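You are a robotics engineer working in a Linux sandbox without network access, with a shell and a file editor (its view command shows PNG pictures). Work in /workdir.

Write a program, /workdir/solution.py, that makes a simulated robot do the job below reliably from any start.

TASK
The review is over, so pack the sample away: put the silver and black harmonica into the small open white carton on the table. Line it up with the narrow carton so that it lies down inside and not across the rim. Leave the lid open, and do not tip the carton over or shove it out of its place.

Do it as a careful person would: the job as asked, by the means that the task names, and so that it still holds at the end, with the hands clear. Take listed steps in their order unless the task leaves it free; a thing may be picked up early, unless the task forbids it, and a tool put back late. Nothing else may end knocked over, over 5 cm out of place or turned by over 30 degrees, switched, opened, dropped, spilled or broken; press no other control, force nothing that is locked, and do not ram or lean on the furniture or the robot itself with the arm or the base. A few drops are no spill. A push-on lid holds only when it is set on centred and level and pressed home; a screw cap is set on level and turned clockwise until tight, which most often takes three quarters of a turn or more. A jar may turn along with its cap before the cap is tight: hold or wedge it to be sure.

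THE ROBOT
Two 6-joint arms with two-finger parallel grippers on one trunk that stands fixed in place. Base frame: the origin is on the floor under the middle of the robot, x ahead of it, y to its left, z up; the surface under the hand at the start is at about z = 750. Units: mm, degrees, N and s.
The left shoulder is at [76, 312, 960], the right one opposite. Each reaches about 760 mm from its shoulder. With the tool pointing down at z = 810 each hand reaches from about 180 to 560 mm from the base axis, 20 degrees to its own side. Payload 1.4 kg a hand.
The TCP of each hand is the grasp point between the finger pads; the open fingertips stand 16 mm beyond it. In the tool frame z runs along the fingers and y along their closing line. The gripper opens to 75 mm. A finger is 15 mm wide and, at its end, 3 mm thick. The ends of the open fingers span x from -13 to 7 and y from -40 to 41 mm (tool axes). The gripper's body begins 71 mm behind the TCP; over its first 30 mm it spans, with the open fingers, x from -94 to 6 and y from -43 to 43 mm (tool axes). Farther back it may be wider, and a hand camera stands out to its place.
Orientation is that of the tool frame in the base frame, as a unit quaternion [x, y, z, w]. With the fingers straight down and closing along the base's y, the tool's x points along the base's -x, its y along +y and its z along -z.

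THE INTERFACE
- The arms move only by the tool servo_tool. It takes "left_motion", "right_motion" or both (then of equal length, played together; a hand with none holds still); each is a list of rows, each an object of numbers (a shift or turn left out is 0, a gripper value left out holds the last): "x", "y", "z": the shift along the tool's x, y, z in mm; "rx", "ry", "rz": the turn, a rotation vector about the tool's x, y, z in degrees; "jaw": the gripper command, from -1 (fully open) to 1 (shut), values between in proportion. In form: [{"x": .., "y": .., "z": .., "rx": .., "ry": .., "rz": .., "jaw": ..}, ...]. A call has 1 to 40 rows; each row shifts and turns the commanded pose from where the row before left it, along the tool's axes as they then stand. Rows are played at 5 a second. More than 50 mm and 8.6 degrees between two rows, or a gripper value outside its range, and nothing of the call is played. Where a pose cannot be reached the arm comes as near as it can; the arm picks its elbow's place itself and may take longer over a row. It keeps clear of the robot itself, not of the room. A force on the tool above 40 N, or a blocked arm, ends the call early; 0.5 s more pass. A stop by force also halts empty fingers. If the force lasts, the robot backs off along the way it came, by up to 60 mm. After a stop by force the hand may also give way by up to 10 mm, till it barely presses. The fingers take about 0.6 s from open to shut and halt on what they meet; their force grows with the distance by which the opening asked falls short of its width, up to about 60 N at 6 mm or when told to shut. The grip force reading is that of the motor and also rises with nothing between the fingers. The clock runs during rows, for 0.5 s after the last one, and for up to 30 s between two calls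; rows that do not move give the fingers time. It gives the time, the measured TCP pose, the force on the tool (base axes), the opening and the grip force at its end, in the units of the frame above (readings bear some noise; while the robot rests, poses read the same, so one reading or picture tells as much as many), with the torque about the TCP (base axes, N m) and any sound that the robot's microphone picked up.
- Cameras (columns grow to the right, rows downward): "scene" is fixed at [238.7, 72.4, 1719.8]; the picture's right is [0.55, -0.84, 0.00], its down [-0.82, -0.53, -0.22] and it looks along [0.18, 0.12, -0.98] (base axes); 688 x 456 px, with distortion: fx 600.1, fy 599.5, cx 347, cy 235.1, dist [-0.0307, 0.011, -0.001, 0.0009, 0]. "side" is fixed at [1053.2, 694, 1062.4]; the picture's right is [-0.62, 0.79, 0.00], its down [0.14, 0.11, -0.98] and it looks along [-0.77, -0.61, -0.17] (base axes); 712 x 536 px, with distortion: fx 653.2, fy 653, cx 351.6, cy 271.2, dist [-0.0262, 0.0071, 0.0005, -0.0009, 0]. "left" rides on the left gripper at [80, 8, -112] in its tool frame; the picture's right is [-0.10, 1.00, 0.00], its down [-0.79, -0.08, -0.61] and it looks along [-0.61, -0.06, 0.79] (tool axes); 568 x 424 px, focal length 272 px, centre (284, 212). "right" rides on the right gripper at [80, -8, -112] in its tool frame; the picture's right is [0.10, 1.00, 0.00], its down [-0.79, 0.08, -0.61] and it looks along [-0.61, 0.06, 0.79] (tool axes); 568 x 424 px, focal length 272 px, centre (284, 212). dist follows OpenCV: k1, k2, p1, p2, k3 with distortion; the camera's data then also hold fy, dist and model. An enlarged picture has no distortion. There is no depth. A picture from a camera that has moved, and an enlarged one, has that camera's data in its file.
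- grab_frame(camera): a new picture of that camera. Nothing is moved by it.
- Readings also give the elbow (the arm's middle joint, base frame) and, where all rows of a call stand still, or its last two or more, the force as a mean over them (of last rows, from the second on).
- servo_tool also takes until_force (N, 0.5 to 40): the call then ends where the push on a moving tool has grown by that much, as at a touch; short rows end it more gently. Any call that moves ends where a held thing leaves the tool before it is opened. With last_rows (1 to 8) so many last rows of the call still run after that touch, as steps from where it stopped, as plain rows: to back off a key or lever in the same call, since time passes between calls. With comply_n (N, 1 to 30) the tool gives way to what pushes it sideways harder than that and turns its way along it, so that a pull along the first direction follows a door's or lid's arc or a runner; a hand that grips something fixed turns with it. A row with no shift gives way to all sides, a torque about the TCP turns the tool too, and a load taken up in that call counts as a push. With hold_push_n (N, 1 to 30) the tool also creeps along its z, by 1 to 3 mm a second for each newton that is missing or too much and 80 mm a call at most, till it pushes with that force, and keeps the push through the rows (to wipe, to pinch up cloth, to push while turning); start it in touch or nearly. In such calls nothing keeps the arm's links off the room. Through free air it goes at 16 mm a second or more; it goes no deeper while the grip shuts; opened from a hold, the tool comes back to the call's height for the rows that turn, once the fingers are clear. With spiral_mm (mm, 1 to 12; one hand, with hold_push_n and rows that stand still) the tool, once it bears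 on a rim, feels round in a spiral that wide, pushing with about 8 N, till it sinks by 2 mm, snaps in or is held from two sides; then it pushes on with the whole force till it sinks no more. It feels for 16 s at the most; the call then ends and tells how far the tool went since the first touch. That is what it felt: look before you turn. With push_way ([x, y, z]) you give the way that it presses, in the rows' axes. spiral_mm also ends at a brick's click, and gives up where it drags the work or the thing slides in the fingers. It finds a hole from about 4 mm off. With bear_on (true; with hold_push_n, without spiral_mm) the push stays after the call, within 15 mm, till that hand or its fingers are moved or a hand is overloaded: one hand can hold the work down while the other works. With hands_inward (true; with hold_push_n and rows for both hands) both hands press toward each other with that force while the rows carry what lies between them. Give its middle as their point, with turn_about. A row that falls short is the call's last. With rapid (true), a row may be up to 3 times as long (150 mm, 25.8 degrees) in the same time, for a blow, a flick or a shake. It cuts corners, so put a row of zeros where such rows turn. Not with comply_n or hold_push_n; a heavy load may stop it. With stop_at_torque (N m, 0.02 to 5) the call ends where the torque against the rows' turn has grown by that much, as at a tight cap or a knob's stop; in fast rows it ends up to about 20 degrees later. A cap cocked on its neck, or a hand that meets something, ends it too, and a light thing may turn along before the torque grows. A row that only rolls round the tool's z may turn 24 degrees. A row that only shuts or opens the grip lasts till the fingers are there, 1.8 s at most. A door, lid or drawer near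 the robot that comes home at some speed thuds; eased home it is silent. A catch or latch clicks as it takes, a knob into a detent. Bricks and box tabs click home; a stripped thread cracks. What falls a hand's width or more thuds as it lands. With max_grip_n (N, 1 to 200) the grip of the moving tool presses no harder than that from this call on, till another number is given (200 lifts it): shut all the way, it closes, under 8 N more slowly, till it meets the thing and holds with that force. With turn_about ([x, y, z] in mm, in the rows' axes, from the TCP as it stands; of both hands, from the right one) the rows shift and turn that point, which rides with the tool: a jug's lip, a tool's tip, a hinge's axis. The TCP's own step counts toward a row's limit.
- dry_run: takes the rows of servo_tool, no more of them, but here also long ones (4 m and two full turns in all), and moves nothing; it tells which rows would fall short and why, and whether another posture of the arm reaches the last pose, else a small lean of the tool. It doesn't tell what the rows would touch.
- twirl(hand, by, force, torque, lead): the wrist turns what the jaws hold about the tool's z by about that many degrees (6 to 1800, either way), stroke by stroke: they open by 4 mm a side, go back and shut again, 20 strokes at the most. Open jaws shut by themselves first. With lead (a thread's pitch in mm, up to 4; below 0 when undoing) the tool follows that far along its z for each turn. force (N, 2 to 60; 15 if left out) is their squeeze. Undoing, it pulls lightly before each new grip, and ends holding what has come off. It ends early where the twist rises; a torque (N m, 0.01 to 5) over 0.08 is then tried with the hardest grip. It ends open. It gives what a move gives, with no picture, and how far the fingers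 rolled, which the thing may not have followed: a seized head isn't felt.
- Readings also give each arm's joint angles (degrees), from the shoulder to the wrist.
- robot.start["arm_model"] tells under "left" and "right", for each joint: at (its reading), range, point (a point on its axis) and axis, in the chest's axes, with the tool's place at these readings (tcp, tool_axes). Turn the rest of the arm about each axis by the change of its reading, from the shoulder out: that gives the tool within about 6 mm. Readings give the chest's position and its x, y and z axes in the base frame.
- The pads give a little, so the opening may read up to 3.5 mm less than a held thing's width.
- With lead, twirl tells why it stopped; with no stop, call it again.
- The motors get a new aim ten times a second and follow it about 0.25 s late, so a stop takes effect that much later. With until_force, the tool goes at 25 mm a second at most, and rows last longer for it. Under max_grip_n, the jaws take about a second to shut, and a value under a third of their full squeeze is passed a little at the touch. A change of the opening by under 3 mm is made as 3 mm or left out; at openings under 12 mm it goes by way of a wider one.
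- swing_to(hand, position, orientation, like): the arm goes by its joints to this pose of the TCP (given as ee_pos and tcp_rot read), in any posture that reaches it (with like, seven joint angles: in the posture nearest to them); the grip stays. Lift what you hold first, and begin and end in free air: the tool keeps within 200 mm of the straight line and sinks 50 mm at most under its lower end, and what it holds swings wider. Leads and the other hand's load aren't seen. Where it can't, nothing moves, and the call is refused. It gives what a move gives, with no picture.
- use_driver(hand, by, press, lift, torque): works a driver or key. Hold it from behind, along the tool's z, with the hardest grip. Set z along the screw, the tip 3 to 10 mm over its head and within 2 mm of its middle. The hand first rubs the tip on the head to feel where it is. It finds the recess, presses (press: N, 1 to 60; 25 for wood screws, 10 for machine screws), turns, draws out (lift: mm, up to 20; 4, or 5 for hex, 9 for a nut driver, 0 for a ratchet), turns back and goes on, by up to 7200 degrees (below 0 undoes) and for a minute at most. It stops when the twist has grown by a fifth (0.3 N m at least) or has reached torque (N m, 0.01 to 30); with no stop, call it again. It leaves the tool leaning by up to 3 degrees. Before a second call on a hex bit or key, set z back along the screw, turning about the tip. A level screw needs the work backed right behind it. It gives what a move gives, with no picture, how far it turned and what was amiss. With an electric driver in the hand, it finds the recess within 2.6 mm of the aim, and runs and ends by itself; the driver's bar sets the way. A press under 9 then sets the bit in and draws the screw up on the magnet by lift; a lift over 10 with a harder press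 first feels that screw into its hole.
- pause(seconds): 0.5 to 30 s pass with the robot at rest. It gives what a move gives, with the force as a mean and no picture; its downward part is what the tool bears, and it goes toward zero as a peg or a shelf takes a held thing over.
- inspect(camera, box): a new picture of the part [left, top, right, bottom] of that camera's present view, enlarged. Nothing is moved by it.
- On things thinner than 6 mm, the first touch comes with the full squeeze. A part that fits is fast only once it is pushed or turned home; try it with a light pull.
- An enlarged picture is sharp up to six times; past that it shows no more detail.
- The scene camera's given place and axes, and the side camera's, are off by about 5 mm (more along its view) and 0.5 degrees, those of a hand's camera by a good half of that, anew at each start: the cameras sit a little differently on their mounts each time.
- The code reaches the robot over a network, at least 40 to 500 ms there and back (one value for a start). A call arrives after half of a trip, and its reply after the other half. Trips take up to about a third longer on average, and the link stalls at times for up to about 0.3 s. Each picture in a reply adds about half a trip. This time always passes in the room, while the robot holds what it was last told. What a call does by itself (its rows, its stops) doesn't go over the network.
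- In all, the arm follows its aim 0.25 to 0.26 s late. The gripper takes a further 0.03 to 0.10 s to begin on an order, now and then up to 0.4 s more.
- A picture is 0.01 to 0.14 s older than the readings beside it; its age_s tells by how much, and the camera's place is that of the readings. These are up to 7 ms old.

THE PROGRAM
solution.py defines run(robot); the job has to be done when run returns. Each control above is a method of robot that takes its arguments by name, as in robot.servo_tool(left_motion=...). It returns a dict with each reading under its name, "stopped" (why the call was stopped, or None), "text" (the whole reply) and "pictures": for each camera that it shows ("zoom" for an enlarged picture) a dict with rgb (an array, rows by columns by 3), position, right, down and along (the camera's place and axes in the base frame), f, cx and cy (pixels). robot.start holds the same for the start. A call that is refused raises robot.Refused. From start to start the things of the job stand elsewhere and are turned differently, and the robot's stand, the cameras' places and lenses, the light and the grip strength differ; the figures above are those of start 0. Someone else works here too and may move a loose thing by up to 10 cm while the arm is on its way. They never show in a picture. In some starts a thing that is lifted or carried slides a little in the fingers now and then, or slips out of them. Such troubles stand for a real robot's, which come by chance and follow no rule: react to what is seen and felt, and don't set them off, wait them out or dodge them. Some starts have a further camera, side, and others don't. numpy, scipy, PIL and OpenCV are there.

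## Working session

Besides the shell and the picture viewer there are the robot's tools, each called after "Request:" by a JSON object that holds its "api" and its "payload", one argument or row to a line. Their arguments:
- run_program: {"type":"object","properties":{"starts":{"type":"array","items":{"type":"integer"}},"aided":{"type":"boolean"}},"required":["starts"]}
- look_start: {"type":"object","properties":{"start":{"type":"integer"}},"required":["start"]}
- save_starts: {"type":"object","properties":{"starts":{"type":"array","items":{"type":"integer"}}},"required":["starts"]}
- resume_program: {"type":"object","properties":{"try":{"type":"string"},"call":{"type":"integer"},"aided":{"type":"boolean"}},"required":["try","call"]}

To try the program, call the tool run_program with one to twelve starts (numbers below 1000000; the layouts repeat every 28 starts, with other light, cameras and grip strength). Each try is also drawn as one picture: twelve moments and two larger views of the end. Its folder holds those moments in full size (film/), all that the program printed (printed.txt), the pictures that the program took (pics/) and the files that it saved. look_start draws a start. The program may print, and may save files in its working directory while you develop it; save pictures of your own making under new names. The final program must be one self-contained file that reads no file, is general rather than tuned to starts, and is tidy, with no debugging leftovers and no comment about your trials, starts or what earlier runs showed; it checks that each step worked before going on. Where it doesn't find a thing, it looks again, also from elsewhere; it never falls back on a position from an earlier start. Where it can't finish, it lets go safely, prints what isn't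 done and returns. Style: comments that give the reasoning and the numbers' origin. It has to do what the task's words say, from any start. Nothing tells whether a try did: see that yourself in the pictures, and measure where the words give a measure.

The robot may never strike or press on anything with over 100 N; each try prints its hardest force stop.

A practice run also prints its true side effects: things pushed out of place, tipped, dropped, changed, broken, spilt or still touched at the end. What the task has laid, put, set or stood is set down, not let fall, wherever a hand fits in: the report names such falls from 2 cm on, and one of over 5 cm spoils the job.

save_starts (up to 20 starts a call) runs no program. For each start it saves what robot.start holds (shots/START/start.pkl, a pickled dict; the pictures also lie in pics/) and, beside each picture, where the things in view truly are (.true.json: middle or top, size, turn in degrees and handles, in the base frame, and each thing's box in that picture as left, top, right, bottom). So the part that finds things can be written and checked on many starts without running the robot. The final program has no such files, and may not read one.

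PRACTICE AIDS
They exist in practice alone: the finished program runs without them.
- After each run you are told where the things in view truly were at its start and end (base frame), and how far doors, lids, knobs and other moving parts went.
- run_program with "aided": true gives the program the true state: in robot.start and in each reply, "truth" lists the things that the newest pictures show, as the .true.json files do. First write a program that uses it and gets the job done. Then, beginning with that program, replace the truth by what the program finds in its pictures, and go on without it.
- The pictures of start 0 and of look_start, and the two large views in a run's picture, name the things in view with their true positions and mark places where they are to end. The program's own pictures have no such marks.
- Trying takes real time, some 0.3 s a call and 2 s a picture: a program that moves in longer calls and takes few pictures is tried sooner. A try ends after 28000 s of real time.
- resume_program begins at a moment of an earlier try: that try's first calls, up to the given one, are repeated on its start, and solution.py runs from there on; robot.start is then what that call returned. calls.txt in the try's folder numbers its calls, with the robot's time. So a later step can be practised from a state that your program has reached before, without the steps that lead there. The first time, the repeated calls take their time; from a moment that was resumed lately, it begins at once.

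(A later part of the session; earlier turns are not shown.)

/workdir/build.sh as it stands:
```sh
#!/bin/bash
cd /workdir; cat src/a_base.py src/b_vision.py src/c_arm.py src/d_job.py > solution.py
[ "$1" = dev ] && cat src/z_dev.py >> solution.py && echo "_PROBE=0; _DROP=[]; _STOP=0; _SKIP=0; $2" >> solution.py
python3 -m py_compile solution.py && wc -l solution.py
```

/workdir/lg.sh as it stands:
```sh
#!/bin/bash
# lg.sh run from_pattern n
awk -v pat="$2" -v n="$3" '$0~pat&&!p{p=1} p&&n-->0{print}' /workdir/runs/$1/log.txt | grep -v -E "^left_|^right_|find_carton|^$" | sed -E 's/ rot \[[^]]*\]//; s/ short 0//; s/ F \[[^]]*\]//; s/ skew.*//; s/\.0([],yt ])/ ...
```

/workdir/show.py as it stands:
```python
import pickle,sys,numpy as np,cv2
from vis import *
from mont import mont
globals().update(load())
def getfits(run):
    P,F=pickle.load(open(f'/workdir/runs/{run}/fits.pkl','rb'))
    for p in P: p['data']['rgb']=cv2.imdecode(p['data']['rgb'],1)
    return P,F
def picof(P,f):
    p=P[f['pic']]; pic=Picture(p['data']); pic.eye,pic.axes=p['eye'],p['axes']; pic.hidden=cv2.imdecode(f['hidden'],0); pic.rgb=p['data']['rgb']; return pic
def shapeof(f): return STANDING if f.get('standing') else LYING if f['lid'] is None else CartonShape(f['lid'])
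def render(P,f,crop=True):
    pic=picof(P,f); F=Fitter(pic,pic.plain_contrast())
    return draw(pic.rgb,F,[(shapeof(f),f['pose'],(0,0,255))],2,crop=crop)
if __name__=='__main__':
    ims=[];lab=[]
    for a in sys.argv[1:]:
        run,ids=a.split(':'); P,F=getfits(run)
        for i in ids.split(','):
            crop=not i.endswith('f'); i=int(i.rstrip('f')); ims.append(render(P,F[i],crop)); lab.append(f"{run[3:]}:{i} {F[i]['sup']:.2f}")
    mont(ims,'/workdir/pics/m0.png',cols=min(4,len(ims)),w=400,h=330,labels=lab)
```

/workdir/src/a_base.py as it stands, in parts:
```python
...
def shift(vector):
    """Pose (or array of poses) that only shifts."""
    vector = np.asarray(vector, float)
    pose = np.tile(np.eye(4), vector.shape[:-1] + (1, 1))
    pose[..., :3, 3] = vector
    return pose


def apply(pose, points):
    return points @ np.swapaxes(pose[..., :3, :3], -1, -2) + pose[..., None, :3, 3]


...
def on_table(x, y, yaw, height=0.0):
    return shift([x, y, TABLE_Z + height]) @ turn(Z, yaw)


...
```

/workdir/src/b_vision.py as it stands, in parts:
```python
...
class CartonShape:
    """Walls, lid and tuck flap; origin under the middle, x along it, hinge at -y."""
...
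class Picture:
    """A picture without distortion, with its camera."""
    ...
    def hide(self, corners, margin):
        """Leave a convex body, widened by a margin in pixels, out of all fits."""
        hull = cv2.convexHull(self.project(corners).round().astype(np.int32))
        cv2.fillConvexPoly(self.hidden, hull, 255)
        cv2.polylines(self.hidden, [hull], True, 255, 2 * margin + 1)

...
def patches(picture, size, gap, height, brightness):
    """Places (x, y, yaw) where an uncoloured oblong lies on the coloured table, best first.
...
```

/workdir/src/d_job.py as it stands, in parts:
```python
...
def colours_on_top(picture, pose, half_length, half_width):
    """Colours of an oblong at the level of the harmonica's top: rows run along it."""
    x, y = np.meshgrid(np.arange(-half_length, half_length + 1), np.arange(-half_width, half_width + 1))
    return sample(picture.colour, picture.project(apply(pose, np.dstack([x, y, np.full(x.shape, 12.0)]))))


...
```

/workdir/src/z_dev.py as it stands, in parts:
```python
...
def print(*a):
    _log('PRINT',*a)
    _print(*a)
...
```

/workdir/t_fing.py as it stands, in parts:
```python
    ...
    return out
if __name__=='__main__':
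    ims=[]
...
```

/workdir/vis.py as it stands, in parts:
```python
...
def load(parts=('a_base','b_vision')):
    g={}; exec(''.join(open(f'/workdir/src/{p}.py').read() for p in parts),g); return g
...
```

```bash
cd /workdir && ./lg.sh 021_start35 DROP 50 | grep -v -E "LID|park" | sed -n '4,24p'; python3 summ.py 021
```

```text
[26] fit16 fit_standing S sup 0.89 at [572.5 4.7 764.9] yaw 170.2 d [1.4 -1.7 0.1 0. 0. 2.2] H[575, 9, 765]y-10t90 C[552, -51, 765]y-24t0
plan left cost 1 yaw -10 tips [0. 0. -5.] pitch 30 roll 0
plan right cost 3.5 yaw -10 tips [0. 0. -5.] pitch 40 roll -3
[27] t45 approach [526.3 12.7 855. ] miss [1.7 2.1 -2.2] gap 40.9
[28] fit17 fit_standing S sup 0.91 at [578.9 0.3 770.7] yaw -8.9 d [7. -3.2 5.9 0.8 1.2 1. ] H[575, 9, 765]y-10t90 C[552, -51, 765]y-24t0
plan left cost 1.5 yaw -9 tips [0. 0. -5.] pitch 30 roll 0
[29] t48 approach [577. 0.6 809. ] miss [-0.4 -4.2 0.6] gap 40.9
[30] fit18 fit_standing S sup 0.85 at [578.7 0.9 770.5] yaw -8.9 d [-0.3 0.6 -0.2 0.1 0.1 -0. ] H[575, 9, 765]y-10t90 C[552, -51, 765]y-24t0
[31] t50 descend [576.8 1.2 798.8] miss [-1.5 0.2 -3.5] gap 40.9
[32] t52 descend [576.8 1.2 787.8] miss [-1.3 1.2 -1.8] gap 40.9
[33] fit19 fit_standing S sup 0.77 at [579.1 0.5 771.1] yaw -8.7 d [0.4 -0.4 0.6 -0.5 -0. 0.2] H[575, 9, 765]y-10t90 C[552, -51, 765]y-24t0
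DESCEND miss [-2. 1.4 -2.4]
[34] set_gap 0 -> 20.6 f 14.7
[35] t58 lay_flat [581.7 30.4 780.7] miss [0.7 -0.9 3.5] gap 20.6
[36] set_gap 31 -> 30.7 f 0.5
[37] t62 lay_flat [571.2 55.7 805.2] miss [-2.8 0.8 -8.1] gap 30.7
[42] fit24 fit_standing S sup 0.50 at [581.6 24.1 763.4] yaw 167.7 d [4.1 -7.6 -1.4 0. 0. -0.3] H[585, 21, 761]y-11t180 C[552, -49, 765]y-23t0
[42] fit25 find_harmonica H sup 0.99 at [584.7 14.6 756.2] yaw 168.4 d [-0.9 1. -5.3 0.3 -0.1 0.4] H[585, 21, 761]y-11t180 C[552, -49, 765]y-23t0
plan left cost 0.9 yaw -12 tips [0. 0. -5.] pitch 30 roll 0
plan right cost 2.5 yaw -12 tips [0. 0. -5.] pitch 35 roll 9
[43] t77 approach [538.7 24. 851.8] miss [-1.6 -1.5 -1.4] gap 42.0
35 LID140:.97 Sfit_standing.55 F.99 L2.9(p30 r9) R12.6(p45 r-27) h.98 L3.5(p45 r6) h.96 h.66 miss[1.1 0.7 -0.8] g0.0>27.5 l.69 l.61 c.96 g45.0>45.5 !!SETBACK dropped on purpose!! LID140:.93 Sfit_standing.89 L1.0(p30 r0) R3.5(p40 r-3) Sfit_standing.91 L1.5(p30 r0) Sfit_standing.85 Sfit_standing.77 miss[-2. 1.4 -2.4] g0.0>20.6 g31.0>30.7 LID140:.96 Sfit_standing.50 F.99 L0.9(p30 r0) R2.5(p35 r9) h.99 L1.5(p30 r-3) h.92 h.83 h.79 miss[-1.1 2.4 -4. ] g0.0>27.5 l.72 l.61 c.95 c.98 c.97 c.98 miss[-3. -2.3 0.8] g31.1>32.2 REL room 32.2 [-2.5 -3.2 19. ] c.98 LID140:.97 Sfit_standing.58 in.97 => The harmonica lies in th
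```

```bash
cd /workdir && ./build.sh dev
```

```text
1235 solution.py
```

Request:
{"api": "run_program", "payload": {
  "starts": [113,107,200,201,207,208,211,212,214,218]
}}

```text
start 113: the program ran to its end; ended at 66 s after 43 calls; force stops 0; side effects: none; picture: runs/022_start113/film.png
truly, at the start (base frame, mm): harmonica middle [650.0, 130.0, 761.0], turned -90.0 degrees; carton middle [600.0, -53.0, 765.0], turned -26.0 degrees; small carton lid middle [580.0, -93.0, 797.0], turned to 140.0 degrees (shut 0.0, open 150.0); scale power button middle [544.0, -304.0, 768.0], slid to -0.0 (shut 0.0, open 2.0); tare button middle [544.0, -396.0, 768.0], slid to -0.0 (shut 0.0, open 2.0); digital scale middle [600.0, -350.0, 760.0], turned -90.0 degrees
truly, at the end (base frame, mm): harmonica middle [597.0, -54.0, 763.0], turned -26.0 degrees; carton middle [600.0, -56.0, 765.0], turned -26.0 degrees; scale power button middle [544.0, -304.0, 768.0], slid to -0.0 (shut 0.0, open 2.0); tare button middle [544.0, -396.0, 768.0], slid to -0.0 (shut 0.0, open 2.0); video light middle [221.0, 779.0, 879.0], turned -90.0 degrees; calliper slider middle [533.0, -494.0, 757.0], slid to 12.0 (shut 0.0, open 145.0); digital scale middle [600.0, -350.0, 760.0], turned -90.0 degrees; digital calliper middle [524.0, -551.0, 754.0], turned -90.0 degrees; small carton lid middle [581.0, -96.0, 797.0], turned to 140.1 degrees (shut 0.0, open 150.0)
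truly, parts that move: small carton lid turns from 0 (shut) to 150 (open) degrees: 140 at the start, 140 to 140.1 on the way, 140.1 at the end; scale power button slides from 0 (shut) to 2 (open) mm: -0 at the start, -0 to -0 on the way, -0 at the end; tare button slides from 0 (shut) to 2 (open) mm: -0 at the start, -0 to -0 on the way, -0 at the end; calliper slider slides from 0 (shut) to 145 (open) mm: 12 at the start, 12 to 12 on the way, 12 at the end; turntable button slides from 0 (shut) to 2 (open) mm: -0 at the start, -0 to -0 on the way, -0 at the end
The harmonica lies in the carton.

start 107: the program ran to its end; ended at 48 s after 32 calls; force stops 0; side effects: none; picture: runs/022_start107/film.png
truly, at the start (base frame, mm): harmonica middle [600.0, 130.0, 761.0], turned -90.0 degrees; carton middle [550.0, -53.0, 765.0], turned -26.0 degrees; small carton lid middle [530.0, -93.0, 797.0], turned to 140.0 degrees (shut 0.0, open 150.0); scale power button middle [494.0, -304.0, 768.0], slid to -0.0 (shut 0.0, open 2.0); tare button middle [494.0, -396.0, 768.0], slid to -0.0 (shut 0.0, open 2.0); digital scale middle [550.0, -350.0, 760.0], turned -90.0 degrees; pocket clip middle [673.0, -98.0, 752.0], turned -94.0 degrees; zip bag middle [680.0, -103.0, 754.0], its own corners [[665.0, -69.0, 752.0], [657.0, -131.0, 754.0], [697.0, -135.0, 755.0], [703.0, -73.0, 755.0]], 100% lying open
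truly, at the end (base frame, mm): harmonica middle [551.0, -60.0, 763.0], turned -25.0 degrees; carton middle [549.0, -56.0, 765.0], turned -25.0 degrees; scale power button middle [494.0, -304.0, 768.0], slid to -0.0 (shut 0.0, open 2.0); tare button middle [494.0, -396.0, 768.0], slid to -0.0 (shut 0.0, open 2.0); calliper slider middle [483.0, -494.0, 757.0], slid to 12.0 (shut 0.0, open 145.0); digital scale middle [550.0, -350.0, 760.0], turned -90.0 degrees; digital calliper middle [474.0, -551.0, 754.0], turned -90.0 degrees; small carton lid middle [530.0, -96.0, 797.0], turned to 140.3 degrees (shut 0.0, open 150.0)
truly, parts that move: small carton lid turns from 0 (shut) to 150 (open) degrees: 140 at the start, 140 to 140.3 on the way, 140.3 at the end; scale power button slides from 0 (shut) to 2 (open) mm: -0 at the start, -0 to -0 on the way, -0 at the end; tare button slides from 0 (shut) to 2 (open) mm: -0 at the start, -0 to -0 on the way, -0 at the end; calliper slider slides from 0 (shut) to 145 (open) mm: 12 at the start, 12 to 12 on the way, 12 at the end; turntable button slides from 0 (shut) to 2 (open) mm: -0 at the start, -0 to -0 on the way, -0 at the end
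The harmonica lies in the carton.

start 200: the program ran to its end; ended at 54 s after 36 calls; force stops 0; side effects: none; picture: runs/022_start200/film.png
truly, at the start (base frame, mm): harmonica middle [650.0, 130.0, 761.0], turned -90.0 degrees; carton middle [600.0, -53.0, 765.0], turned -26.0 degrees; small carton lid middle [580.0, -93.0, 797.0], turned to 140.0 degrees (shut 0.0, open 150.0); scale power button middle [544.0, -304.0, 768.0], slid to -0.0 (shut 0.0, open 2.0); tare button middle [544.0, -396.0, 768.0], slid to -0.0 (shut 0.0, open 2.0); digital scale middle [600.0, -350.0, 760.0], turned -90.0 degrees
truly, at the end (base frame, mm): harmonica middle [597.0, -50.0, 763.0], turned -26.0 degrees; carton middle [600.0, -53.0, 765.0], turned -27.0 degrees; scale power button middle [544.0, -304.0, 768.0], slid to -0.0 (shut 0.0, open 2.0); tare button middle [544.0, -396.0, 768.0], slid to -0.0 (shut 0.0, open 2.0); calliper slider middle [533.0, -494.0, 757.0], slid to 12.0 (shut 0.0, open 145.0); digital scale middle [600.0, -350.0, 760.0], turned -90.0 degrees; digital calliper middle [524.0, -551.0, 754.0], turned -90.0 degrees; small carton lid middle [580.0, -92.0, 797.0], turned to 140.2 degrees (shut 0.0, open 150.0)
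truly, parts that move: small carton lid turns from 0 (shut) to 150 (open) degrees: 140 at the start, 140 to 140.2 on the way, 140.2 at the end; scale power button slides from 0 (shut) to 2 (open) mm: -0 at the start, -0 to -0 on the way, -0 at the end; tare button slides from 0 (shut) to 2 (open) mm: -0 at the start, -0 to -0 on the way, -0 at the end; calliper slider slides from 0 (shut) to 145 (open) mm: 12 at the start, 12 to 12 on the way, 12 at the end; turntable button slides from 0 (shut) to 2 (open) mm: -0 at the start, -0 to -0 on the way, -0 at the end
The harmonica lies in the carton.

start 201: the program ran to its end; ended at 95 s after 54 calls; force stops 0; side effects: none; picture: runs/022_start201/film.png
truly, at the start (base frame, mm): harmonica middle [600.0, 80.0, 761.0], turned -90.0 degrees; carton middle [550.0, -103.0, 765.0], turned -26.0 degrees; small carton lid middle [530.0, -143.0, 797.0], turned to 140.0 degrees (shut 0.0, open 150.0); scale power button middle [494.0, -354.0, 768.0], slid to -0.0 (shut 0.0, open 2.0); tare button middle [494.0, -446.0, 768.0], slid to -0.0 (shut 0.0, open 2.0); digital scale middle [550.0, -400.0, 760.0], turned -90.0 degrees; pocket clip middle [673.0, -148.0, 752.0], turned -94.0 degrees; zip bag middle [680.0, -153.0, 754.0], its own corners [[665.0, -119.0, 752.0], [657.0, -181.0, 754.0], [697.0, -185.0, 755.0], [703.0, -123.0, 755.0]], 100% lying open; clip screw middle [690.0, -142.0, 752.0], turned 13.0 degrees; calliper slider middle [483.0, -544.0, 757.0], slid to 12.0 (shut 0.0, open 145.0)
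truly, at the end (base frame, mm): harmonica middle [549.0, -98.0, 763.0], turned -25.0 degrees; carton middle [551.0, -100.0, 765.0], turned -28.0 degrees; scale power button middle [494.0, -354.0, 768.0], slid to -0.0 (shut 0.0, open 2.0); video light middle [171.0, 729.0, 879.0], turned -90.0 degrees; tare button middle [494.0, -446.0, 768.0], slid to -0.0 (shut 0.0, open 2.0); small carton lid middle [530.0, -140.0, 797.0], turned to 140.4 degrees (shut 0.0, open 150.0); digital scale middle [550.0, -400.0, 760.0], turned -90.0 degrees; calliper slider middle [483.0, -544.0, 757.0], slid to 12.0 (shut 0.0, open 145.0); digital calliper middle [474.0, -601.0, 754.0], turned -90.0 degrees
truly, parts that move: small carton lid turns from 0 (shut) to 150 (open) degrees: 140 at the start, 140 to 140.4 on the way, 140.4 at the end; scale power button slides from 0 (shut) to 2 (open) mm: -0 at the start, -0 to -0 on the way, -0 at the end; tare button slides from 0 (shut) to 2 (open) mm: -0 at the start, -0 to -0 on the way, -0 at the end; calliper slider slides from 0 (shut) to 145 (open) mm: 12 at the start, 12 to 12 on the way, 12 at the end; turntable button slides from 0 (shut) to 2 (open) mm: -0 at the start, -0 to -0 on the way, -0 at the end
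Setback: the left arm was stopped: stopped in row 5 (left hand): the held thing left the tool; the commanded pose is now the measured one.
The harmonica lies in the carton.

start 207: the program ran to its end; ended at 52 s after 32 calls; force stops 0; side effects: none; picture: runs/022_start207/film.png
truly, at the start (base frame, mm): harmonica middle [600.0, 30.0, 761.0], turned -90.0 degrees; carton middle [550.0, -153.0, 765.0], turned -26.0 degrees; small carton lid middle [530.0, -193.0, 797.0], turned to 140.0 degrees (shut 0.0, open 150.0); scale power button middle [494.0, -404.0, 768.0], slid to -0.0 (shut 0.0, open 2.0); pocket clip middle [673.0, -198.0, 752.0], turned -94.0 degrees; zip bag middle [680.0, -203.0, 754.0], its own corners [[665.0, -169.0, 752.0], [657.0, -231.0, 754.0], [697.0, -235.0, 755.0], [703.0, -173.0, 755.0]], 100% lying open; clip screw middle [689.0, -184.0, 752.0], turned -62.0 degrees; clip screw middle [690.0, -192.0, 752.0], turned 13.0 degrees
truly, at the end (base frame, mm): harmonica middle [548.0, -152.0, 763.0], turned 154.0 degrees; carton middle [550.0, -153.0, 765.0], turned -25.0 degrees; video light middle [171.0, 679.0, 879.0], turned -90.0 degrees; battery pack middle [114.0, 609.0, 1001.0], turned -90.0 degrees; scale power button middle [494.0, -404.0, 768.0], slid to -0.0 (shut 0.0, open 2.0); small carton lid middle [531.0, -193.0, 797.0], turned to 140.1 degrees (shut 0.0, open 150.0); digital scale middle [550.0, -450.0, 760.0], turned -90.0 degrees; calliper slider middle [483.0, -594.0, 757.0], slid to 12.0 (shut 0.0, open 145.0)
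truly, parts that move: small carton lid turns from 0 (shut) to 150 (open) degrees: 140 at the start, 140 to 140.1 on the way, 140.1 at the end; scale power button slides from 0 (shut) to 2 (open) mm: -0 at the start, -0 to -0 on the way, -0 at the end; tare button slides from 0 (shut) to 2 (open) mm: -0 at the start, -0 to -0 on the way, -0 at the end; turntable button slides from 0 (shut) to 2 (open) mm: -0 at the start, -0 to -0 on the way, -0 at the end; calliper slider slides from 0 (shut) to 145 (open) mm: 12 at the start, 12 to 12 on the way, 12 at the end
The harmonica lies in the carton.

start 208: the program ran to its end; ended at 68 s after 42 calls; force stops 0; side effects: none; picture: runs/022_start208/film.png
truly, at the start (base frame, mm): harmonica middle [600.0, 180.0, 761.0], turned -90.0 degrees; carton middle [550.0, -3.0, 765.0], turned -26.0 degrees; small carton lid middle [530.0, -43.0, 797.0], turned to 140.0 degrees (shut 0.0, open 150.0); scale power button middle [494.0, -254.0, 768.0], slid to -0.0 (shut 0.0, open 2.0); tare button middle [494.0, -346.0, 768.0], slid to -0.0 (shut 0.0, open 2.0); digital scale middle [550.0, -300.0, 760.0], turned -90.0 degrees
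truly, at the end (base frame, mm): harmonica middle [543.0, 2.0, 763.0], turned -27.0 degrees; carton middle [550.0, 0.0, 765.0], turned -25.0 degrees; tare button middle [494.0, -346.0, 768.0], slid to -0.0 (shut 0.0, open 2.0); scale power button middle [494.0, -254.0, 768.0], slid to -0.0 (shut 0.0, open 2.0); calliper slider middle [483.0, -444.0, 757.0], slid to 12.0 (shut 0.0, open 145.0); digital calliper middle [474.0, -501.0, 754.0], turned -90.0 degrees; digital scale middle [550.0, -300.0, 760.0], turned -90.0 degrees; video light middle [171.0, 829.0, 879.0], turned -90.0 degrees; small carton lid middle [531.0, -40.0, 797.0], turned to 140.2 degrees (shut 0.0, open 150.0)
truly, parts that move: small carton lid turns from 0 (shut) to 150 (open) degrees: 140 at the start, 140 to 140.2 on the way, 140.2 at the end; scale power button slides from 0 (shut) to 2 (open) mm: -0 at the start, -0 to -0 on the way, -0 at the end; tare button slides from 0 (shut) to 2 (open) mm: -0 at the start, -0 to -0 on the way, -0 at the end; calliper slider slides from 0 (shut) to 145 (open) mm: 12 at the start, 12 to 12 on the way, 12 at the end; turntable button slides from 0 (shut) to 2 (open) mm: -0 at the start, -0 to -0 on the way, -0 at the end
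The harmonica lies in the carton.

start 211: the program ran to its end; ended at 72 s after 46 calls; force stops 0; side effects: none; picture: runs/022_start211/film.png
truly, at the start (base frame, mm): harmonica middle [650.0, 130.0, 761.0], turned -90.0 degrees; carton middle [600.0, -53.0, 765.0], turned -26.0 degrees; small carton lid middle [580.0, -93.0, 797.0], turned to 140.0 degrees (shut 0.0, open 150.0); scale power button middle [544.0, -304.0, 768.0], slid to -0.0 (shut 0.0, open 2.0); tare button middle [544.0, -396.0, 768.0], slid to -0.0 (shut 0.0, open 2.0)
truly, at the end (base frame, mm): harmonica middle [594.0, -54.0, 763.0], turned -26.0 degrees; carton middle [599.0, -55.0, 765.0], turned -25.0 degrees; scale power button middle [544.0, -304.0, 768.0], slid to -0.0 (shut 0.0, open 2.0); tare button middle [544.0, -396.0, 768.0], slid to -0.0 (shut 0.0, open 2.0); video light middle [221.0, 779.0, 879.0], turned -90.0 degrees; battery pack middle [164.0, 709.0, 1001.0], turned -90.0 degrees; calliper slider middle [533.0, -494.0, 757.0], slid to 12.0 (shut 0.0, open 145.0); digital scale middle [600.0, -350.0, 760.0], turned -90.0 degrees; digital calliper middle [524.0, -551.0, 754.0], turned -90.0 degrees; small carton lid middle [581.0, -95.0, 797.0], turned to 140.0 degrees (shut 0.0, open 150.0)
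truly, parts that move: small carton lid turns from 0 (shut) to 150 (open) degrees: 140 at the start, 140 to 140 on the way, 140 at the end; scale power button slides from 0 (shut) to 2 (open) mm: -0 at the start, -0 to -0 on the way, -0 at the end; tare button slides from 0 (shut) to 2 (open) mm: -0 at the start, -0 to -0 on the way, -0 at the end; calliper slider slides from 0 (shut) to 145 (open) mm: 12 at the start, 12 to 12 on the way, 12 at the end; turntable button slides from 0 (shut) to 2 (open) mm: -0 at the start, -0 to -0 on the way, -0 at the end
Setback: the left arm was stopped: stopped in row 5 (left hand): the held thing left the tool; the commanded pose is now the measured one.
The harmonica lies in the carton.

start 212: the program ran to its end; ended at 59 s after 37 calls; force stops 0; side effects: none; picture: runs/022_start212/film.png
truly, at the start (base frame, mm): harmonica middle [650.0, 180.0, 761.0], turned -90.0 degrees; carton middle [600.0, -3.0, 765.0], turned -26.0 degrees; small carton lid middle [580.0, -43.0, 797.0], turned to 140.0 degrees (shut 0.0, open 150.0); scale power button middle [544.0, -254.0, 768.0], slid to -0.0 (shut 0.0, open 2.0); tare button middle [544.0, -346.0, 768.0], slid to -0.0 (shut 0.0, open 2.0); digital scale middle [600.0, -300.0, 760.0], turned -90.0 degrees
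truly, at the end (base frame, mm): harmonica middle [604.0, -7.0, 763.0], turned -28.0 degrees; carton middle [601.0, -4.0, 765.0], turned -26.0 degrees; tare button middle [544.0, -346.0, 768.0], slid to -0.0 (shut 0.0, open 2.0); scale power button middle [544.0, -254.0, 768.0], slid to -0.0 (shut 0.0, open 2.0); calliper slider middle [533.0, -444.0, 757.0], slid to 12.0 (shut 0.0, open 145.0); digital calliper middle [524.0, -501.0, 754.0], turned -90.0 degrees; digital scale middle [600.0, -300.0, 760.0], turned -90.0 degrees; video light middle [221.0, 829.0, 879.0], turned -90.0 degrees
truly, parts that move: small carton lid turns from 0 (shut) to 150 (open) degrees: 140 at the start, 140 to 140.2 on the way, 140.2 at the end; scale power button slides from 0 (shut) to 2 (open) mm: -0 at the start, -0 to -0 on the way, -0 at the end; tare button slides from 0 (shut) to 2 (open) mm: -0 at the start, -0 to -0 on the way, -0 at the end; calliper slider slides from 0 (shut) to 145 (open) mm: 12 at the start, 12 to 12 on the way, 12 at the end; turntable button slides from 0 (shut) to 2 (open) mm: -0 at the start, -0 to -0 on the way, -0 at the end
The harmonica lies in the carton.

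start 214: the program ran to its end; ended at 67 s after 46 calls; force stops 0; side effects: none; picture: runs/022_start214/film.png
truly, at the start (base frame, mm): harmonica middle [600.0, 30.0, 761.0], turned -90.0 degrees; carton middle [550.0, -153.0, 765.0], turned -26.0 degrees; small carton lid middle [530.0, -193.0, 797.0], turned to 140.0 degrees (shut 0.0, open 150.0); scale power button middle [494.0, -404.0, 768.0], slid to -0.0 (shut 0.0, open 2.0); pocket clip middle [673.0, -198.0, 752.0], turned -94.0 degrees; digital scale middle [550.0, -450.0, 760.0], turned -90.0 degrees; zip bag middle [680.0, -203.0, 754.0], its own corners [[665.0, -169.0, 752.0], [657.0, -231.0, 754.0], [697.0, -235.0, 755.0], [703.0, -173.0, 755.0]], 100% lying open; tare button middle [494.0, -496.0, 768.0], slid to -0.0 (shut 0.0, open 2.0)
truly, at the end (base frame, mm): harmonica middle [552.0, -150.0, 763.0], turned 153.0 degrees; carton middle [550.0, -151.0, 765.0], turned -27.0 degrees; scale power button middle [494.0, -404.0, 768.0], slid to -0.0 (shut 0.0, open 2.0); small carton lid middle [530.0, -190.0, 797.0], turned to 140.1 degrees (shut 0.0, open 150.0); tare button middle [494.0, -496.0, 768.0], slid to -0.0 (shut 0.0, open 2.0); digital scale middle [550.0, -450.0, 760.0], turned -90.0 degrees; calliper slider middle [483.0, -594.0, 757.0], slid to 12.0 (shut 0.0, open 145.0)
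truly, parts that move: small carton lid turns from 0 (shut) to 150 (open) degrees: 140 at the start, 140 to 140.1 on the way, 140.1 at the end; scale power button slides from 0 (shut) to 2 (open) mm: -0 at the start, -0 to -0 on the way, -0 at the end; tare button slides from 0 (shut) to 2 (open) mm: -0 at the start, -0 to -0 on the way, -0 at the end; calliper slider slides from 0 (shut) to 145 (open) mm: 12 at the start, 12 to 12 on the way, 12 at the end; turntable button slides from 0 (shut) to 2 (open) mm: -0 at the start, -0 to -0 on the way, -0 at the end
The harmonica lies in the carton.

start 218: the program ran to its end; ended at 59 s after 32 calls; force stops 0; side effects: none; picture: runs/022_start218/film.png
truly, at the start (base frame, mm): harmonica middle [600.0, 30.0, 761.0], turned -90.0 degrees; carton middle [550.0, -153.0, 765.0], turned -26.0 degrees; small carton lid middle [530.0, -193.0, 797.0], turned to 140.0 degrees (shut 0.0, open 150.0); scale power button middle [494.0, -404.0, 768.0], slid to -0.0 (shut 0.0, open 2.0); digital scale middle [550.0, -450.0, 760.0], turned -90.0 degrees; tare button middle [494.0, -496.0, 768.0], slid to -0.0 (shut 0.0, open 2.0); pocket clip middle [673.0, -198.0, 752.0], turned -94.0 degrees; zip bag middle [680.0, -203.0, 754.0], its own corners [[665.0, -169.0, 752.0], [657.0, -231.0, 754.0], [697.0, -235.0, 755.0], [703.0, -173.0, 755.0]], 100% lying open
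truly, at the end (base frame, mm): harmonica middle [549.0, -152.0, 763.0], turned 152.0 degrees; carton middle [550.0, -152.0, 765.0], turned -26.0 degrees; video light middle [171.0, 679.0, 879.0], turned -90.0 degrees; battery pack middle [114.0, 609.0, 1001.0], turned -90.0 degrees; scale power button middle [494.0, -404.0, 768.0], slid to -0.0 (shut 0.0, open 2.0); small carton lid middle [530.0, -192.0, 797.0], turned to 140.1 degrees (shut 0.0, open 150.0); video light switch middle [114.0, 663.0, 985.0], turned to -8.0 degrees (shut 8.0, open -8.0); tare button middle [494.0, -496.0, 768.0], slid to -0.0 (shut 0.0, open 2.0); digital scale middle [550.0, -450.0, 760.0], turned -90.0 degrees; calliper slider middle [483.0, -594.0, 757.0], slid to 12.0 (shut 0.0, open 145.0)
truly, parts that move: small carton lid turns from 0 (shut) to 150 (open) degrees: 140 at the start, 140 to 140.1 on the way, 140.1 at the end; scale power button slides from 0 (shut) to 2 (open) mm: -0 at the start, -0 to -0 on the way, -0 at the end; tare button slides from 0 (shut) to 2 (open) mm: -0 at the start, -0 to -0 on the way, -0 at the end; video light switch turns from 8 (shut) to -8 (open) degrees: -8 at the start, -8 to -8 on the way, -8 at the end; calliper slider slides from 0 (shut) to 145 (open) mm: 12 at the start, 12 to 12 on the way, 12 at the end; turntable button slides from 0 (shut) to 2 (open) mm: -0 at the start, -0 to -0 on the way, -0 at the end
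The harmonica lies in the carton.
```

```bash
cd /workdir && python3 summ.py 022 | sed -E 's/Sfit_standing/S/g; s/stopped in row 5.*?!!/slip!!/' | cut -c1-520
```

```text
107 LID135:.93 S.49 F.97 L4.6(p35 r9) R13.2(p45 r-27) h.96 L5.4(p35 r12) h.99 h.92 miss[1.9 0. 0.2] g0.0>27.3 l.80 l.59 c.85 c.94 c.88 c.85 miss[-0.1 -2.4 2. ] g31.1>31.5 REL room 34.1 [2.1 -3.5 21.7] c.89 LID135:.95 S.73 in.99 => The harmonica lies in th
113 LID140:.96 S.49 F.99 L8.1(p40 r18) h.86 L7.7(p40 r18) h.94 h.82 h.85 h.86 miss[2.2 2. 3. ] g0.0>28.2 l.61 l.61 c.95 c.94 c.91 c.90 miss[1.6 -1.3 1.9] g31.1>29.8 REL room 35.2 [1.7 -2.3 18.8] g0.0>27.4 g31.1>31.3 REL room 36.8 [1.3 -0.9 21.8] c.90 LID140:.96 S.55 in.99 => The harmonica lies in th
200 LID140:.98 S.56 F.99 L8.3(p40 r18) h.84 L7.7(p45 r18) h.97 h.66 h.64 miss[1.9 -0.6 0.3] g0.0>28.0 l.73 l.63 c.96 c.98 c.96 c.89 miss[1.7 -0.7 1.9] g31.1>31.1 REL room 33.8 [-3. -0.4 17.4] c.93 LID140:.98 S.59 in.96 => The harmonica lies in th
201 LID140:.99 S.49 F.99 L4.6(p40 r9) R9.2(p40 r-24) h.85 L4.3(p45 r9) h.96 h.78 miss[1.5 1.2 -0.8] g0.0>27.3 !!STOP slip!! LID140:.97 S.47 F.00 L3.3(p45 r0) h.77 L3.1(p45 r0) h.89 h.84 miss[-1. -2.8 -3.1] g0.0>27.6 l.69 l.65 c.86 c.89 c.87 c.84 c.84 c.90 miss[-0.1 1.3 2. ] g31.2>31.5 REL room 33.9 [-4.7 1.3 24.3] c.86 LID140:.98 S.63 in.98 => The harmonica lies in th
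207 LID140:.99 S.50 F.00 L5.5(p45 r9) R4.8(p35 r-18) h.76 R5.9(p35 r-21) h.93 h.93 miss[2.1 -1.3 1.1] g0.0>29.3 l.71 l.76 c.96 c.97 c.94 c.89 miss[-3.8 -0.5 0.3] g31.8>32.2 REL room 33.8 [-3.5 -0.6 15.2] c.87 LID140:.99 S.58 in.97 => The harmonica lies in th
208 LID140:.99 S.51 F.00 L1.6(p30 r9) h.76 L1.6(p30 r9) h.98 h.97 h.94 miss[-0.8 -0.3 -0.1] g0.0>27.6 l.77 l.51 c.96 c.96 c.95 c.94 miss[1.7 0.3 0.1] g31.2>29.5 REL room 32.8 [1.8 0.1 16.5] g0.0>27.6 g31.2>29.5 REL room 35.0 [0.2 -0.1 21.6] g0.0>27.4 g31.1>31.4 REL room 37.2 [-2.6 -0.2 26.6] c.97 LID140:.99 S.52 in.96 => The harmonica lies in th
211 LID140:.97 S.56 F.99 L8.9(p40 r21) h.76 L8.5(p45 r21) h.97 h.58 miss[0.1 1.5 0.4] g0.0>29.5 !!STOP slip!! LID140:.97 S.56 F.99 L9.8(p40 r21) h.66 L8.8(p45 r21) h.97 h.54 miss[-1. 1.8 -1. ] g0.0>29.0 l.69 l.67 c.91 c.92 c.90 c.85 miss[0.6 -1.4 1.3] g32.2>32.5 REL room 34.2 [-3.5 -2.8 18.9] c.88 LID140:.98 S.56 in.97 => The harmonica lies in th
212 LID140:.95 S.66 F.69 S.32 F.36 S.50 F.54 S.34 F.30 S.55 F.98 L6.4(p40 r18) h.59 L7.4(p40 r21) h.93 h.75 miss[-0.1 1.4 -1.1] g0.0>28.9 l.70 l.70 c.92 c.98 c.94 c.94 miss[5.6 -1.8 3.3] g31.5>32.0 REL room 33.8 [5.8 -1. 17.7] c.94 LID140:.95 S.52 in.98 => The harmonica lies in th
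214 LID140:.96 S.53 F.98 L7.2(p45 r9) R5.9(p35 r-21) h.71 R5.1(p35 r-18) h.91 h.91 h.93 h.93 miss[3.5 -2.8 3.9] g0.0>29.4 l.70 l.74 c.91 c.95 c.88 c.86 miss[2.4 -1.4 0.9] g32.1>30.4 REL room 34.4 [4.8 0.3 16. ] g0.0>27.5 g31.1>31.4 REL room 36.4 [5.9 -0. 20. ] c.89 LID140:.96 S.59 in.96 => The harmonica lies in th
218 LID140:.94 S.50 F.99 L7.8(p45 r12) R6.4(p35 r-21) h.94 R6.6(p45 r-15) h.96 h.90 miss[2.5 -0.9 2.1] g0.0>28.4 l.67 l.73 c.87 c.95 c.87 c.86 miss[3.6 -1.8 0.7] g31.8>30.8 REL room 33.5 [4.7 -0.3 16.9] c.85 LID140:.93 S.56 in.99 => The harmonica lies in th
```

View /workdir/runs/022_start214/film.png

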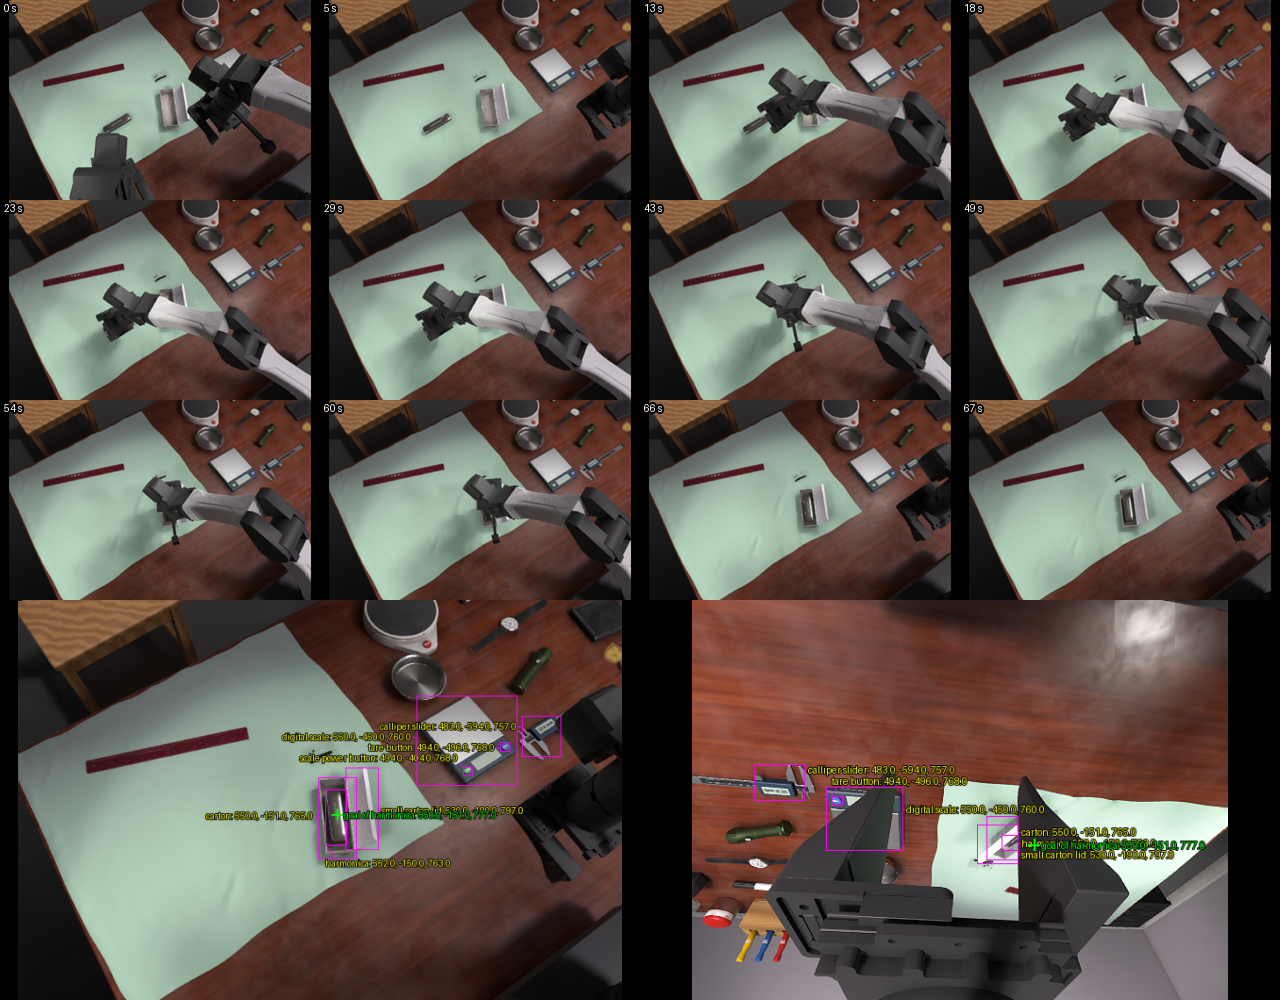

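```bash
cd /workdir && grep -h -E "set_gap (3|29|28)" runs/01[1-9]*/log.txt runs/02*/log.txt | awk '{printf "%s>%s(%.1f) f%s | ", $3,$5,$5-$3,$7} END{print ""}'; grep -h -E "PROBE" runs/*/log.txt | awk '{printf "%s/%s ", $2,$4} END{print ""}'; grep -E "set_gap|release " runs/022_start208/log.txt | cut -c1-150; grep -E "fit[0-9]+ (fit_standing|find_harmonica|see_harmonica)" runs/022_start212/log.txt | cut -c1-130 | head -12
```

```text
32.3>32.5(0.2) f0.1 | 31.2>31.0(-0.2) f0.0 | 31.2>31.6(0.4) f0.1 | 31.1>30.4(-0.7) f0.1 | 31.5>29.8(-1.7) f0.1 | 31.1>31.3(0.2) f0.1 | 31.1>31.2(0.1) f0.1 | 31.2>29.7(-1.5) f0.1 | 31.2>31.5(0.3) f0.1 | 31.9>32.2(0.3) f0.0 | 31.8>31.8(0.0) f0.0 | 31.1>31.5(0.4) f0.0 | 31.9>32.2(0.3) f0.0 | 31.1>31.7(0.6) f0.1 | 31.1>31.5(0.4) f0.1 | 31.3>31.7(0.4) f0.0 | 31.4>31.6(0.2) f0.0 | 31.2>31.6(0.4) f0.0 | 31.1>31.5(0.4) f0.1 | 31.0>30.7(-0.3) f0.5 | 31.1>32.2(1.1) f0.1 | 31.1>31.5(0.4) f0.1 | 31.1>29.8(-1.3) f0.1 | 31.1>31.3(0.2) f0.2 | 31.1>31.1(0.0) f0.1 | 31.2>31.5(0.3) f0.0 | 31.8>32.2(0.4) f0.1 | 31.2>29.5(-1.7) f0.1 | 31.2>29.5(-1.7) f0.1 | 31.1>31.4(0.3) f0.1 | 32.2>32.5(0.3) f0.1 | 31.5>32.0(0.5) f0.1 | 32.1>30.4(-1.7) f0.1 | 31.1>31.4(0.3) f0.1 | 31.8>30.8(-1.0) f0.1 | 
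35.3/33.3 37.0/36.0 37.4/35.6 34.0/32.0 
[17] set_gap 0.0 -> 27.6 f 34.9
[30] set_gap 31.2 -> 29.5 f 0.1
[31] set_gap 0.0 -> 27.6 f 18.0
[32] t52 release left to [556.6   0.5 778.2] short 0 miss [-2.   1.  -2.6] rot [0.2 0.7 0. ] gap 27.6 F [2.0, -2.0, -2.1] skew [-3.7 -0.5 -0.4] cam [3
[33] set_gap 31.2 -> 29.5 f 0.1
[34] set_gap 0.0 -> 27.4 f 14.6
[35] t57 release left to [555.4   1.1 783.4] short 0 miss [-3.2  1.1 -3. ] rot [0.1 0.8 0.1] gap 27.4 F [4.4, -3.7, -1.0] skew [-3.7 -0.5 -0.4] cam [3
[36] set_gap 31.1 -> 31.4 f 0.1
[37] t60 release left to [552.2   2.2 794.4] short 0 miss [-5.   3.  -6.9] rot [0.1 1.3 0. ] gap 31.4 F [-4.9, 4.4, -0.5] skew [-3.7 -0.5 -0.4] cam [3
[5] fit4 fit_standing S sup 0.66 at [ 519.1 -434.6  772.1] yaw 90.6 d [-19.6   3.4   7.3  -0.1  -0.1   0.6] 
[5] fit5 find_harmonica H sup 0.69 at [ 535.1 -429.6  765.8] yaw 88.9 d [-14.6 -12.6   4.3  -0.1  -0.   -1.1] 
[6] fit6 fit_standing S sup 0.32 at [ 727.6 -249.9  756.3] yaw 34.9 d [-5.7 18.5 -8.5 -0.  -0.  -1.1] 
[6] fit7 find_harmonica H sup 0.36 at [ 746.1 -259.2  762.5] yaw 37.5 d [ 3.8  0.1  1.  -0.   0.   1.5] 
[7] fit8 fit_standing S sup 0.50 at [ 574.7 -338.3  765.6] yaw 180.0 d [-5.5 -0.8  0.9 -0.  -0.1 18. ] 
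[7] fit9 find_harmonica H sup 0.54 at [ 576.5 -334.1  761.4] yaw 179.8 d [-5.9 -5.5 -0.1  0.  -0.1 17.8] 
[8] fit10 fit_standing S sup 0.34 at [ 800.7 -248.2  774. ] yaw 146.9 d [-13.8 -17.9   9.3   0.    0.   -3.1] 
[8] fit11 find_harmonica H sup 0.30 at [ 780.4 -256.8  761.6] yaw 150.9 d [-0.4 -0.3  0.1  0.  -0.   0.9] 
[10] fit12 fit_standing S sup 0.55 at [666.9 178.8 752.4] yaw 89.0 d [  3.8 -19.4 -12.4   0.1   0.   -1. ] 
[10] fit13 find_harmonica H sup 0.98 at [649.4 174.9 757.9] yaw 90.2 d [-0.1 -1.9 -3.6 -0.   0.4  0.2] 
[12] fit14 see_harmonica H sup 0.59 at [656.4 180.2 758.8] yaw -91.5 d [-5.2  7.1 -2.7  0.2  1.4 -1.6] 
[14] fit15 see_harmonica H sup 0.93 at [657.  170.2 760.9] yaw -93.2 d [ 9.9  0.8  2.3  0.8  1.9 -1.7] 
```

```bash
cd /workdir && ls runs/022_start212/pics | head -8 && python3 - <<'E'
from t_fing import *
import json
P,F=getfits('022_start212')
fs=sorted(glob.glob('runs/022_start212/pics/*.png')); print(fs[:6])
im=cv2.imread([f for f in fs if 'zoom' in f][0])
a=render(P,F[14],False); 
a=cv2.resize(a,(int(a.shape[1]*im.shape[0]/a.shape[0]),im.shape[0]))
cv2.imwrite('pics/m0.png',np.hstack([im,a]))
E
```

```text
000_left.json
000_left.png
000_right.json
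000_right.png
000_scene.json
000_scene.png
000_side.json
000_side.png
['runs/022_start212/pics/000_left.png', 'runs/022_start212/pics/000_right.png', 'runs/022_start212/pics/000_scene.png', 'runs/022_start212/pics/000_side.png', 'runs/022_start212/pics/003_zoom.png', 'runs/022_start212/pics/004_zoom.png']
```

View /workdir/pics/m0.png

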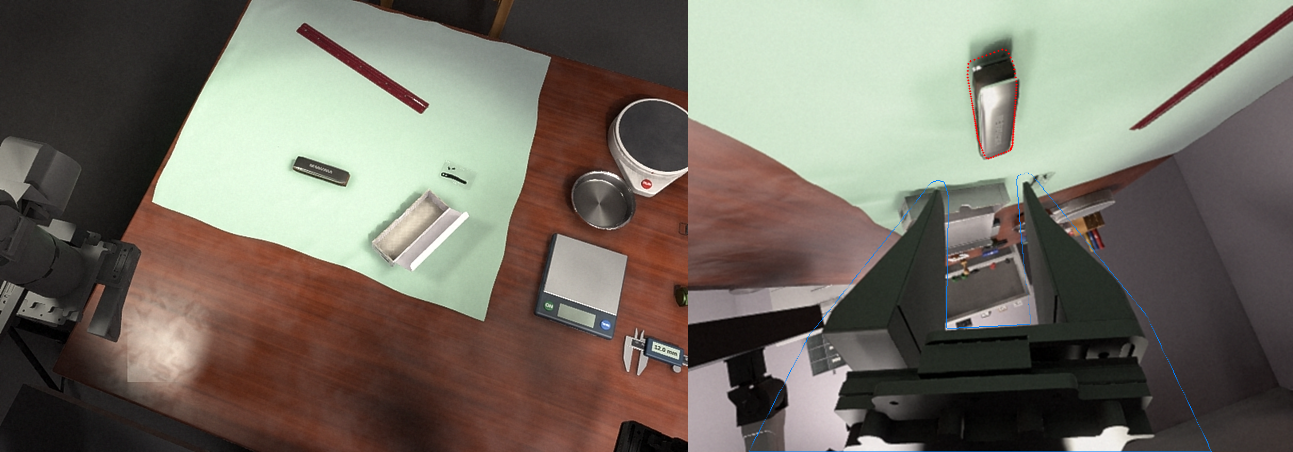

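```bash
cd /workdir && cat t_scene.py | head -40; cat runs/022_start212/pics/003_zoom.json | head -c 600; python3 - <<'E'
from t_fing import *
import json
def loadpic(f):
    d=json.load(open(f[:-4]+'.json')); d['rgb']=cv2.imread(f)[...,::-1].copy(); return d
d=loadpic('runs/022_start212/pics/003_zoom.png'); print(d.keys())
E
```

```text
from t_fing import *
import json,pickle
from multiprocessing import Pool
def rank(l,P,yaw):
    for i,p in enumerate(l):
        if np.hypot(*(p[:2,3]-P[:2]))<35: return f"{i}({int(p[0,3]-P[0])},{int(p[1,3]-P[1])},{int((yaw_of(p)-yaw+90)%180-90)})"
    return 'MISS'
def test(p,H,hy,C,cy):
    c=rank([g[0]@shift(-18*Y) for g in carton_places(p)],np.array(C)+[-8,-17,0],cy)
    p.hide(apply(on_table(C[0],C[1],cy),CartonShape(140).points),0)
    return rank(harmonica_places(p),np.array(H),hy)+' '+c[:4]
def shot(s):
    d=pickle.load(open(f'shots/{s}/start.pkl','rb')); T={t['name']:t for t in json.load(open(f'shots/{s}/pics/000_scene.true.json'))['things']}
    return f'{s}:'+test(Picture(undist(d['pictures']['scene'])),T['harmonica']['centre'],-90,T['carton']['centre'],-26)
with Pool(2) as p: print(' | '.join(p.map(shot,range(40))))
for run,H,y in (('015_start35',(567,-7,765),-14),('016_start63',(622,78,765),-43),('016_start91',(599,49,765),-11),('016_start119',(608,99,761),-8),('016_start66',(573,20,761),-25)):
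    for f in sorted(glob.glob(f'runs/{run}/pics/*zoom.json'))[::-1]:
        d=json.load(open(f))
        if d['position'][2]<1400 or d['f']>800: continue
        d['rgb']=cv2.imread(f[:-4]+'png')[...,::-1]; print(run,test(Picture(d),H,y,(550,-53,765),-26)); break
{"position": [258.6, -0.9, 1619.6], "right": [0.3402, -0.9404, 0.0], "down": [-0.8826, -0.3193, -0.3449], "along": [0.3243, 0.1173, -0.9386], "f": 537.8, "cx": 347.6, "cy": 232.4, "age_s": 0.06}dict_keys(['position', 'right', 'down', 'along', 'f', 'cx', 'cy', 'age_s', 'rgb'])
```

```bash
cd /workdir && cat > t_pat.py <<'E'
from t_fing import *
import json,sys,re
from multiprocessing import Pool
def loadpic(f):
    d=json.load(open(f[:-4]+'.json')); d['rgb']=cv2.imread(f)[...,::-1].copy(); return d
def undist(d):
    d=dict(d)
    if d.get('dist') is not None:
        K=np.array([[d['f'],0,d['cx']],[0,d.get('fy',d['f']),d['cy']],[0,0,1]]); K2=K.copy(); K2[1,1]=d['f']
        d['rgb']=cv2.undistort(d['rgb'],K,np.array(d['dist']),None,K2)
    return d
SH={0:(0,0),2:(0,0),7:(0,0),10:(0,0),14:(0,0),21:(0,0),23:(0,0),26:(0,0),1:(50,0),4:(50,0),15:(50,0),11:(0,-100),13:(0,-100),18:(0,-100),22:(0,-100),12:(0,50),16:(50,50)}
def cases():
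    for s in range(40): yield f's{s}',s,f'shots/{s}/pics/000_scene.png'
    for d in sorted(glob.glob('runs/0[1-9]*_start*')):
        s=int(d.split('start')[1])
        if s<100: continue
        f=sorted(glob.glob(d+'/pics/*zoom.png'))
        if f: yield f'r{s}',s,f[0]
def one(c):
    name,s,f=c; dx,dy=SH.get(s%28,(0,-50)); p=Picture(undist(loadpic(f)))
    H=on_table(600+dx,130+dy,-90,10.5); p.hide(apply(on_table(550+dx,-53+dy,-26),CartonShape(140).points),0)
    light,green,_=np.moveaxis(p.colour,2,0); cloth=(green>0.05)&(light>np.median(light)); usual=np.median(p.colour[cloth],axis=0)
    l=patches(p,(97,17),12,14,BR); r=[i for i,q in enumerate(l) if np.hypot(q[0]-H[0,3],q[1]-H[1,3])<35]
    # darkest-fitting window round the true place
    best=min((colours_on_top(p,shift([a,b,0])@H,45,8).mean((0,1))-usual for a in range(-12,13,3) for b in (-10,0,10)),key=lambda v:v[0])
    return name,r[0] if r else 'MISS',best
BR=(-1.8,0.1)
if __name__=='__main__':
    if len(sys.argv)>1: BR=(float(sys.argv[1]),0.1)
    with Pool(3) as P: R=P.map(one,list(cases()))
    np.set_printoptions(precision=2)
    print([ (n,r,b) for n,r,b in R if r!=0])
    B=np.array([b for _,_,b in R]); print(len(R),'light',np.sort(B[:,0])[[0,1,2,3,-2,-1]],'green',np.sort(B[:,1])[[0,1,-4,-3,-2,-1]])
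E
python3 t_pat.py
```

```text
[('r212', 'MISS', array([-0.95, -0.06,  0.05], dtype=float32))]
64 light [-0.99 -0.98 -0.97 -0.97 -0.53 -0.53] green [-0.13 -0.13 -0.08 -0.08 -0.08 -0.06]
```

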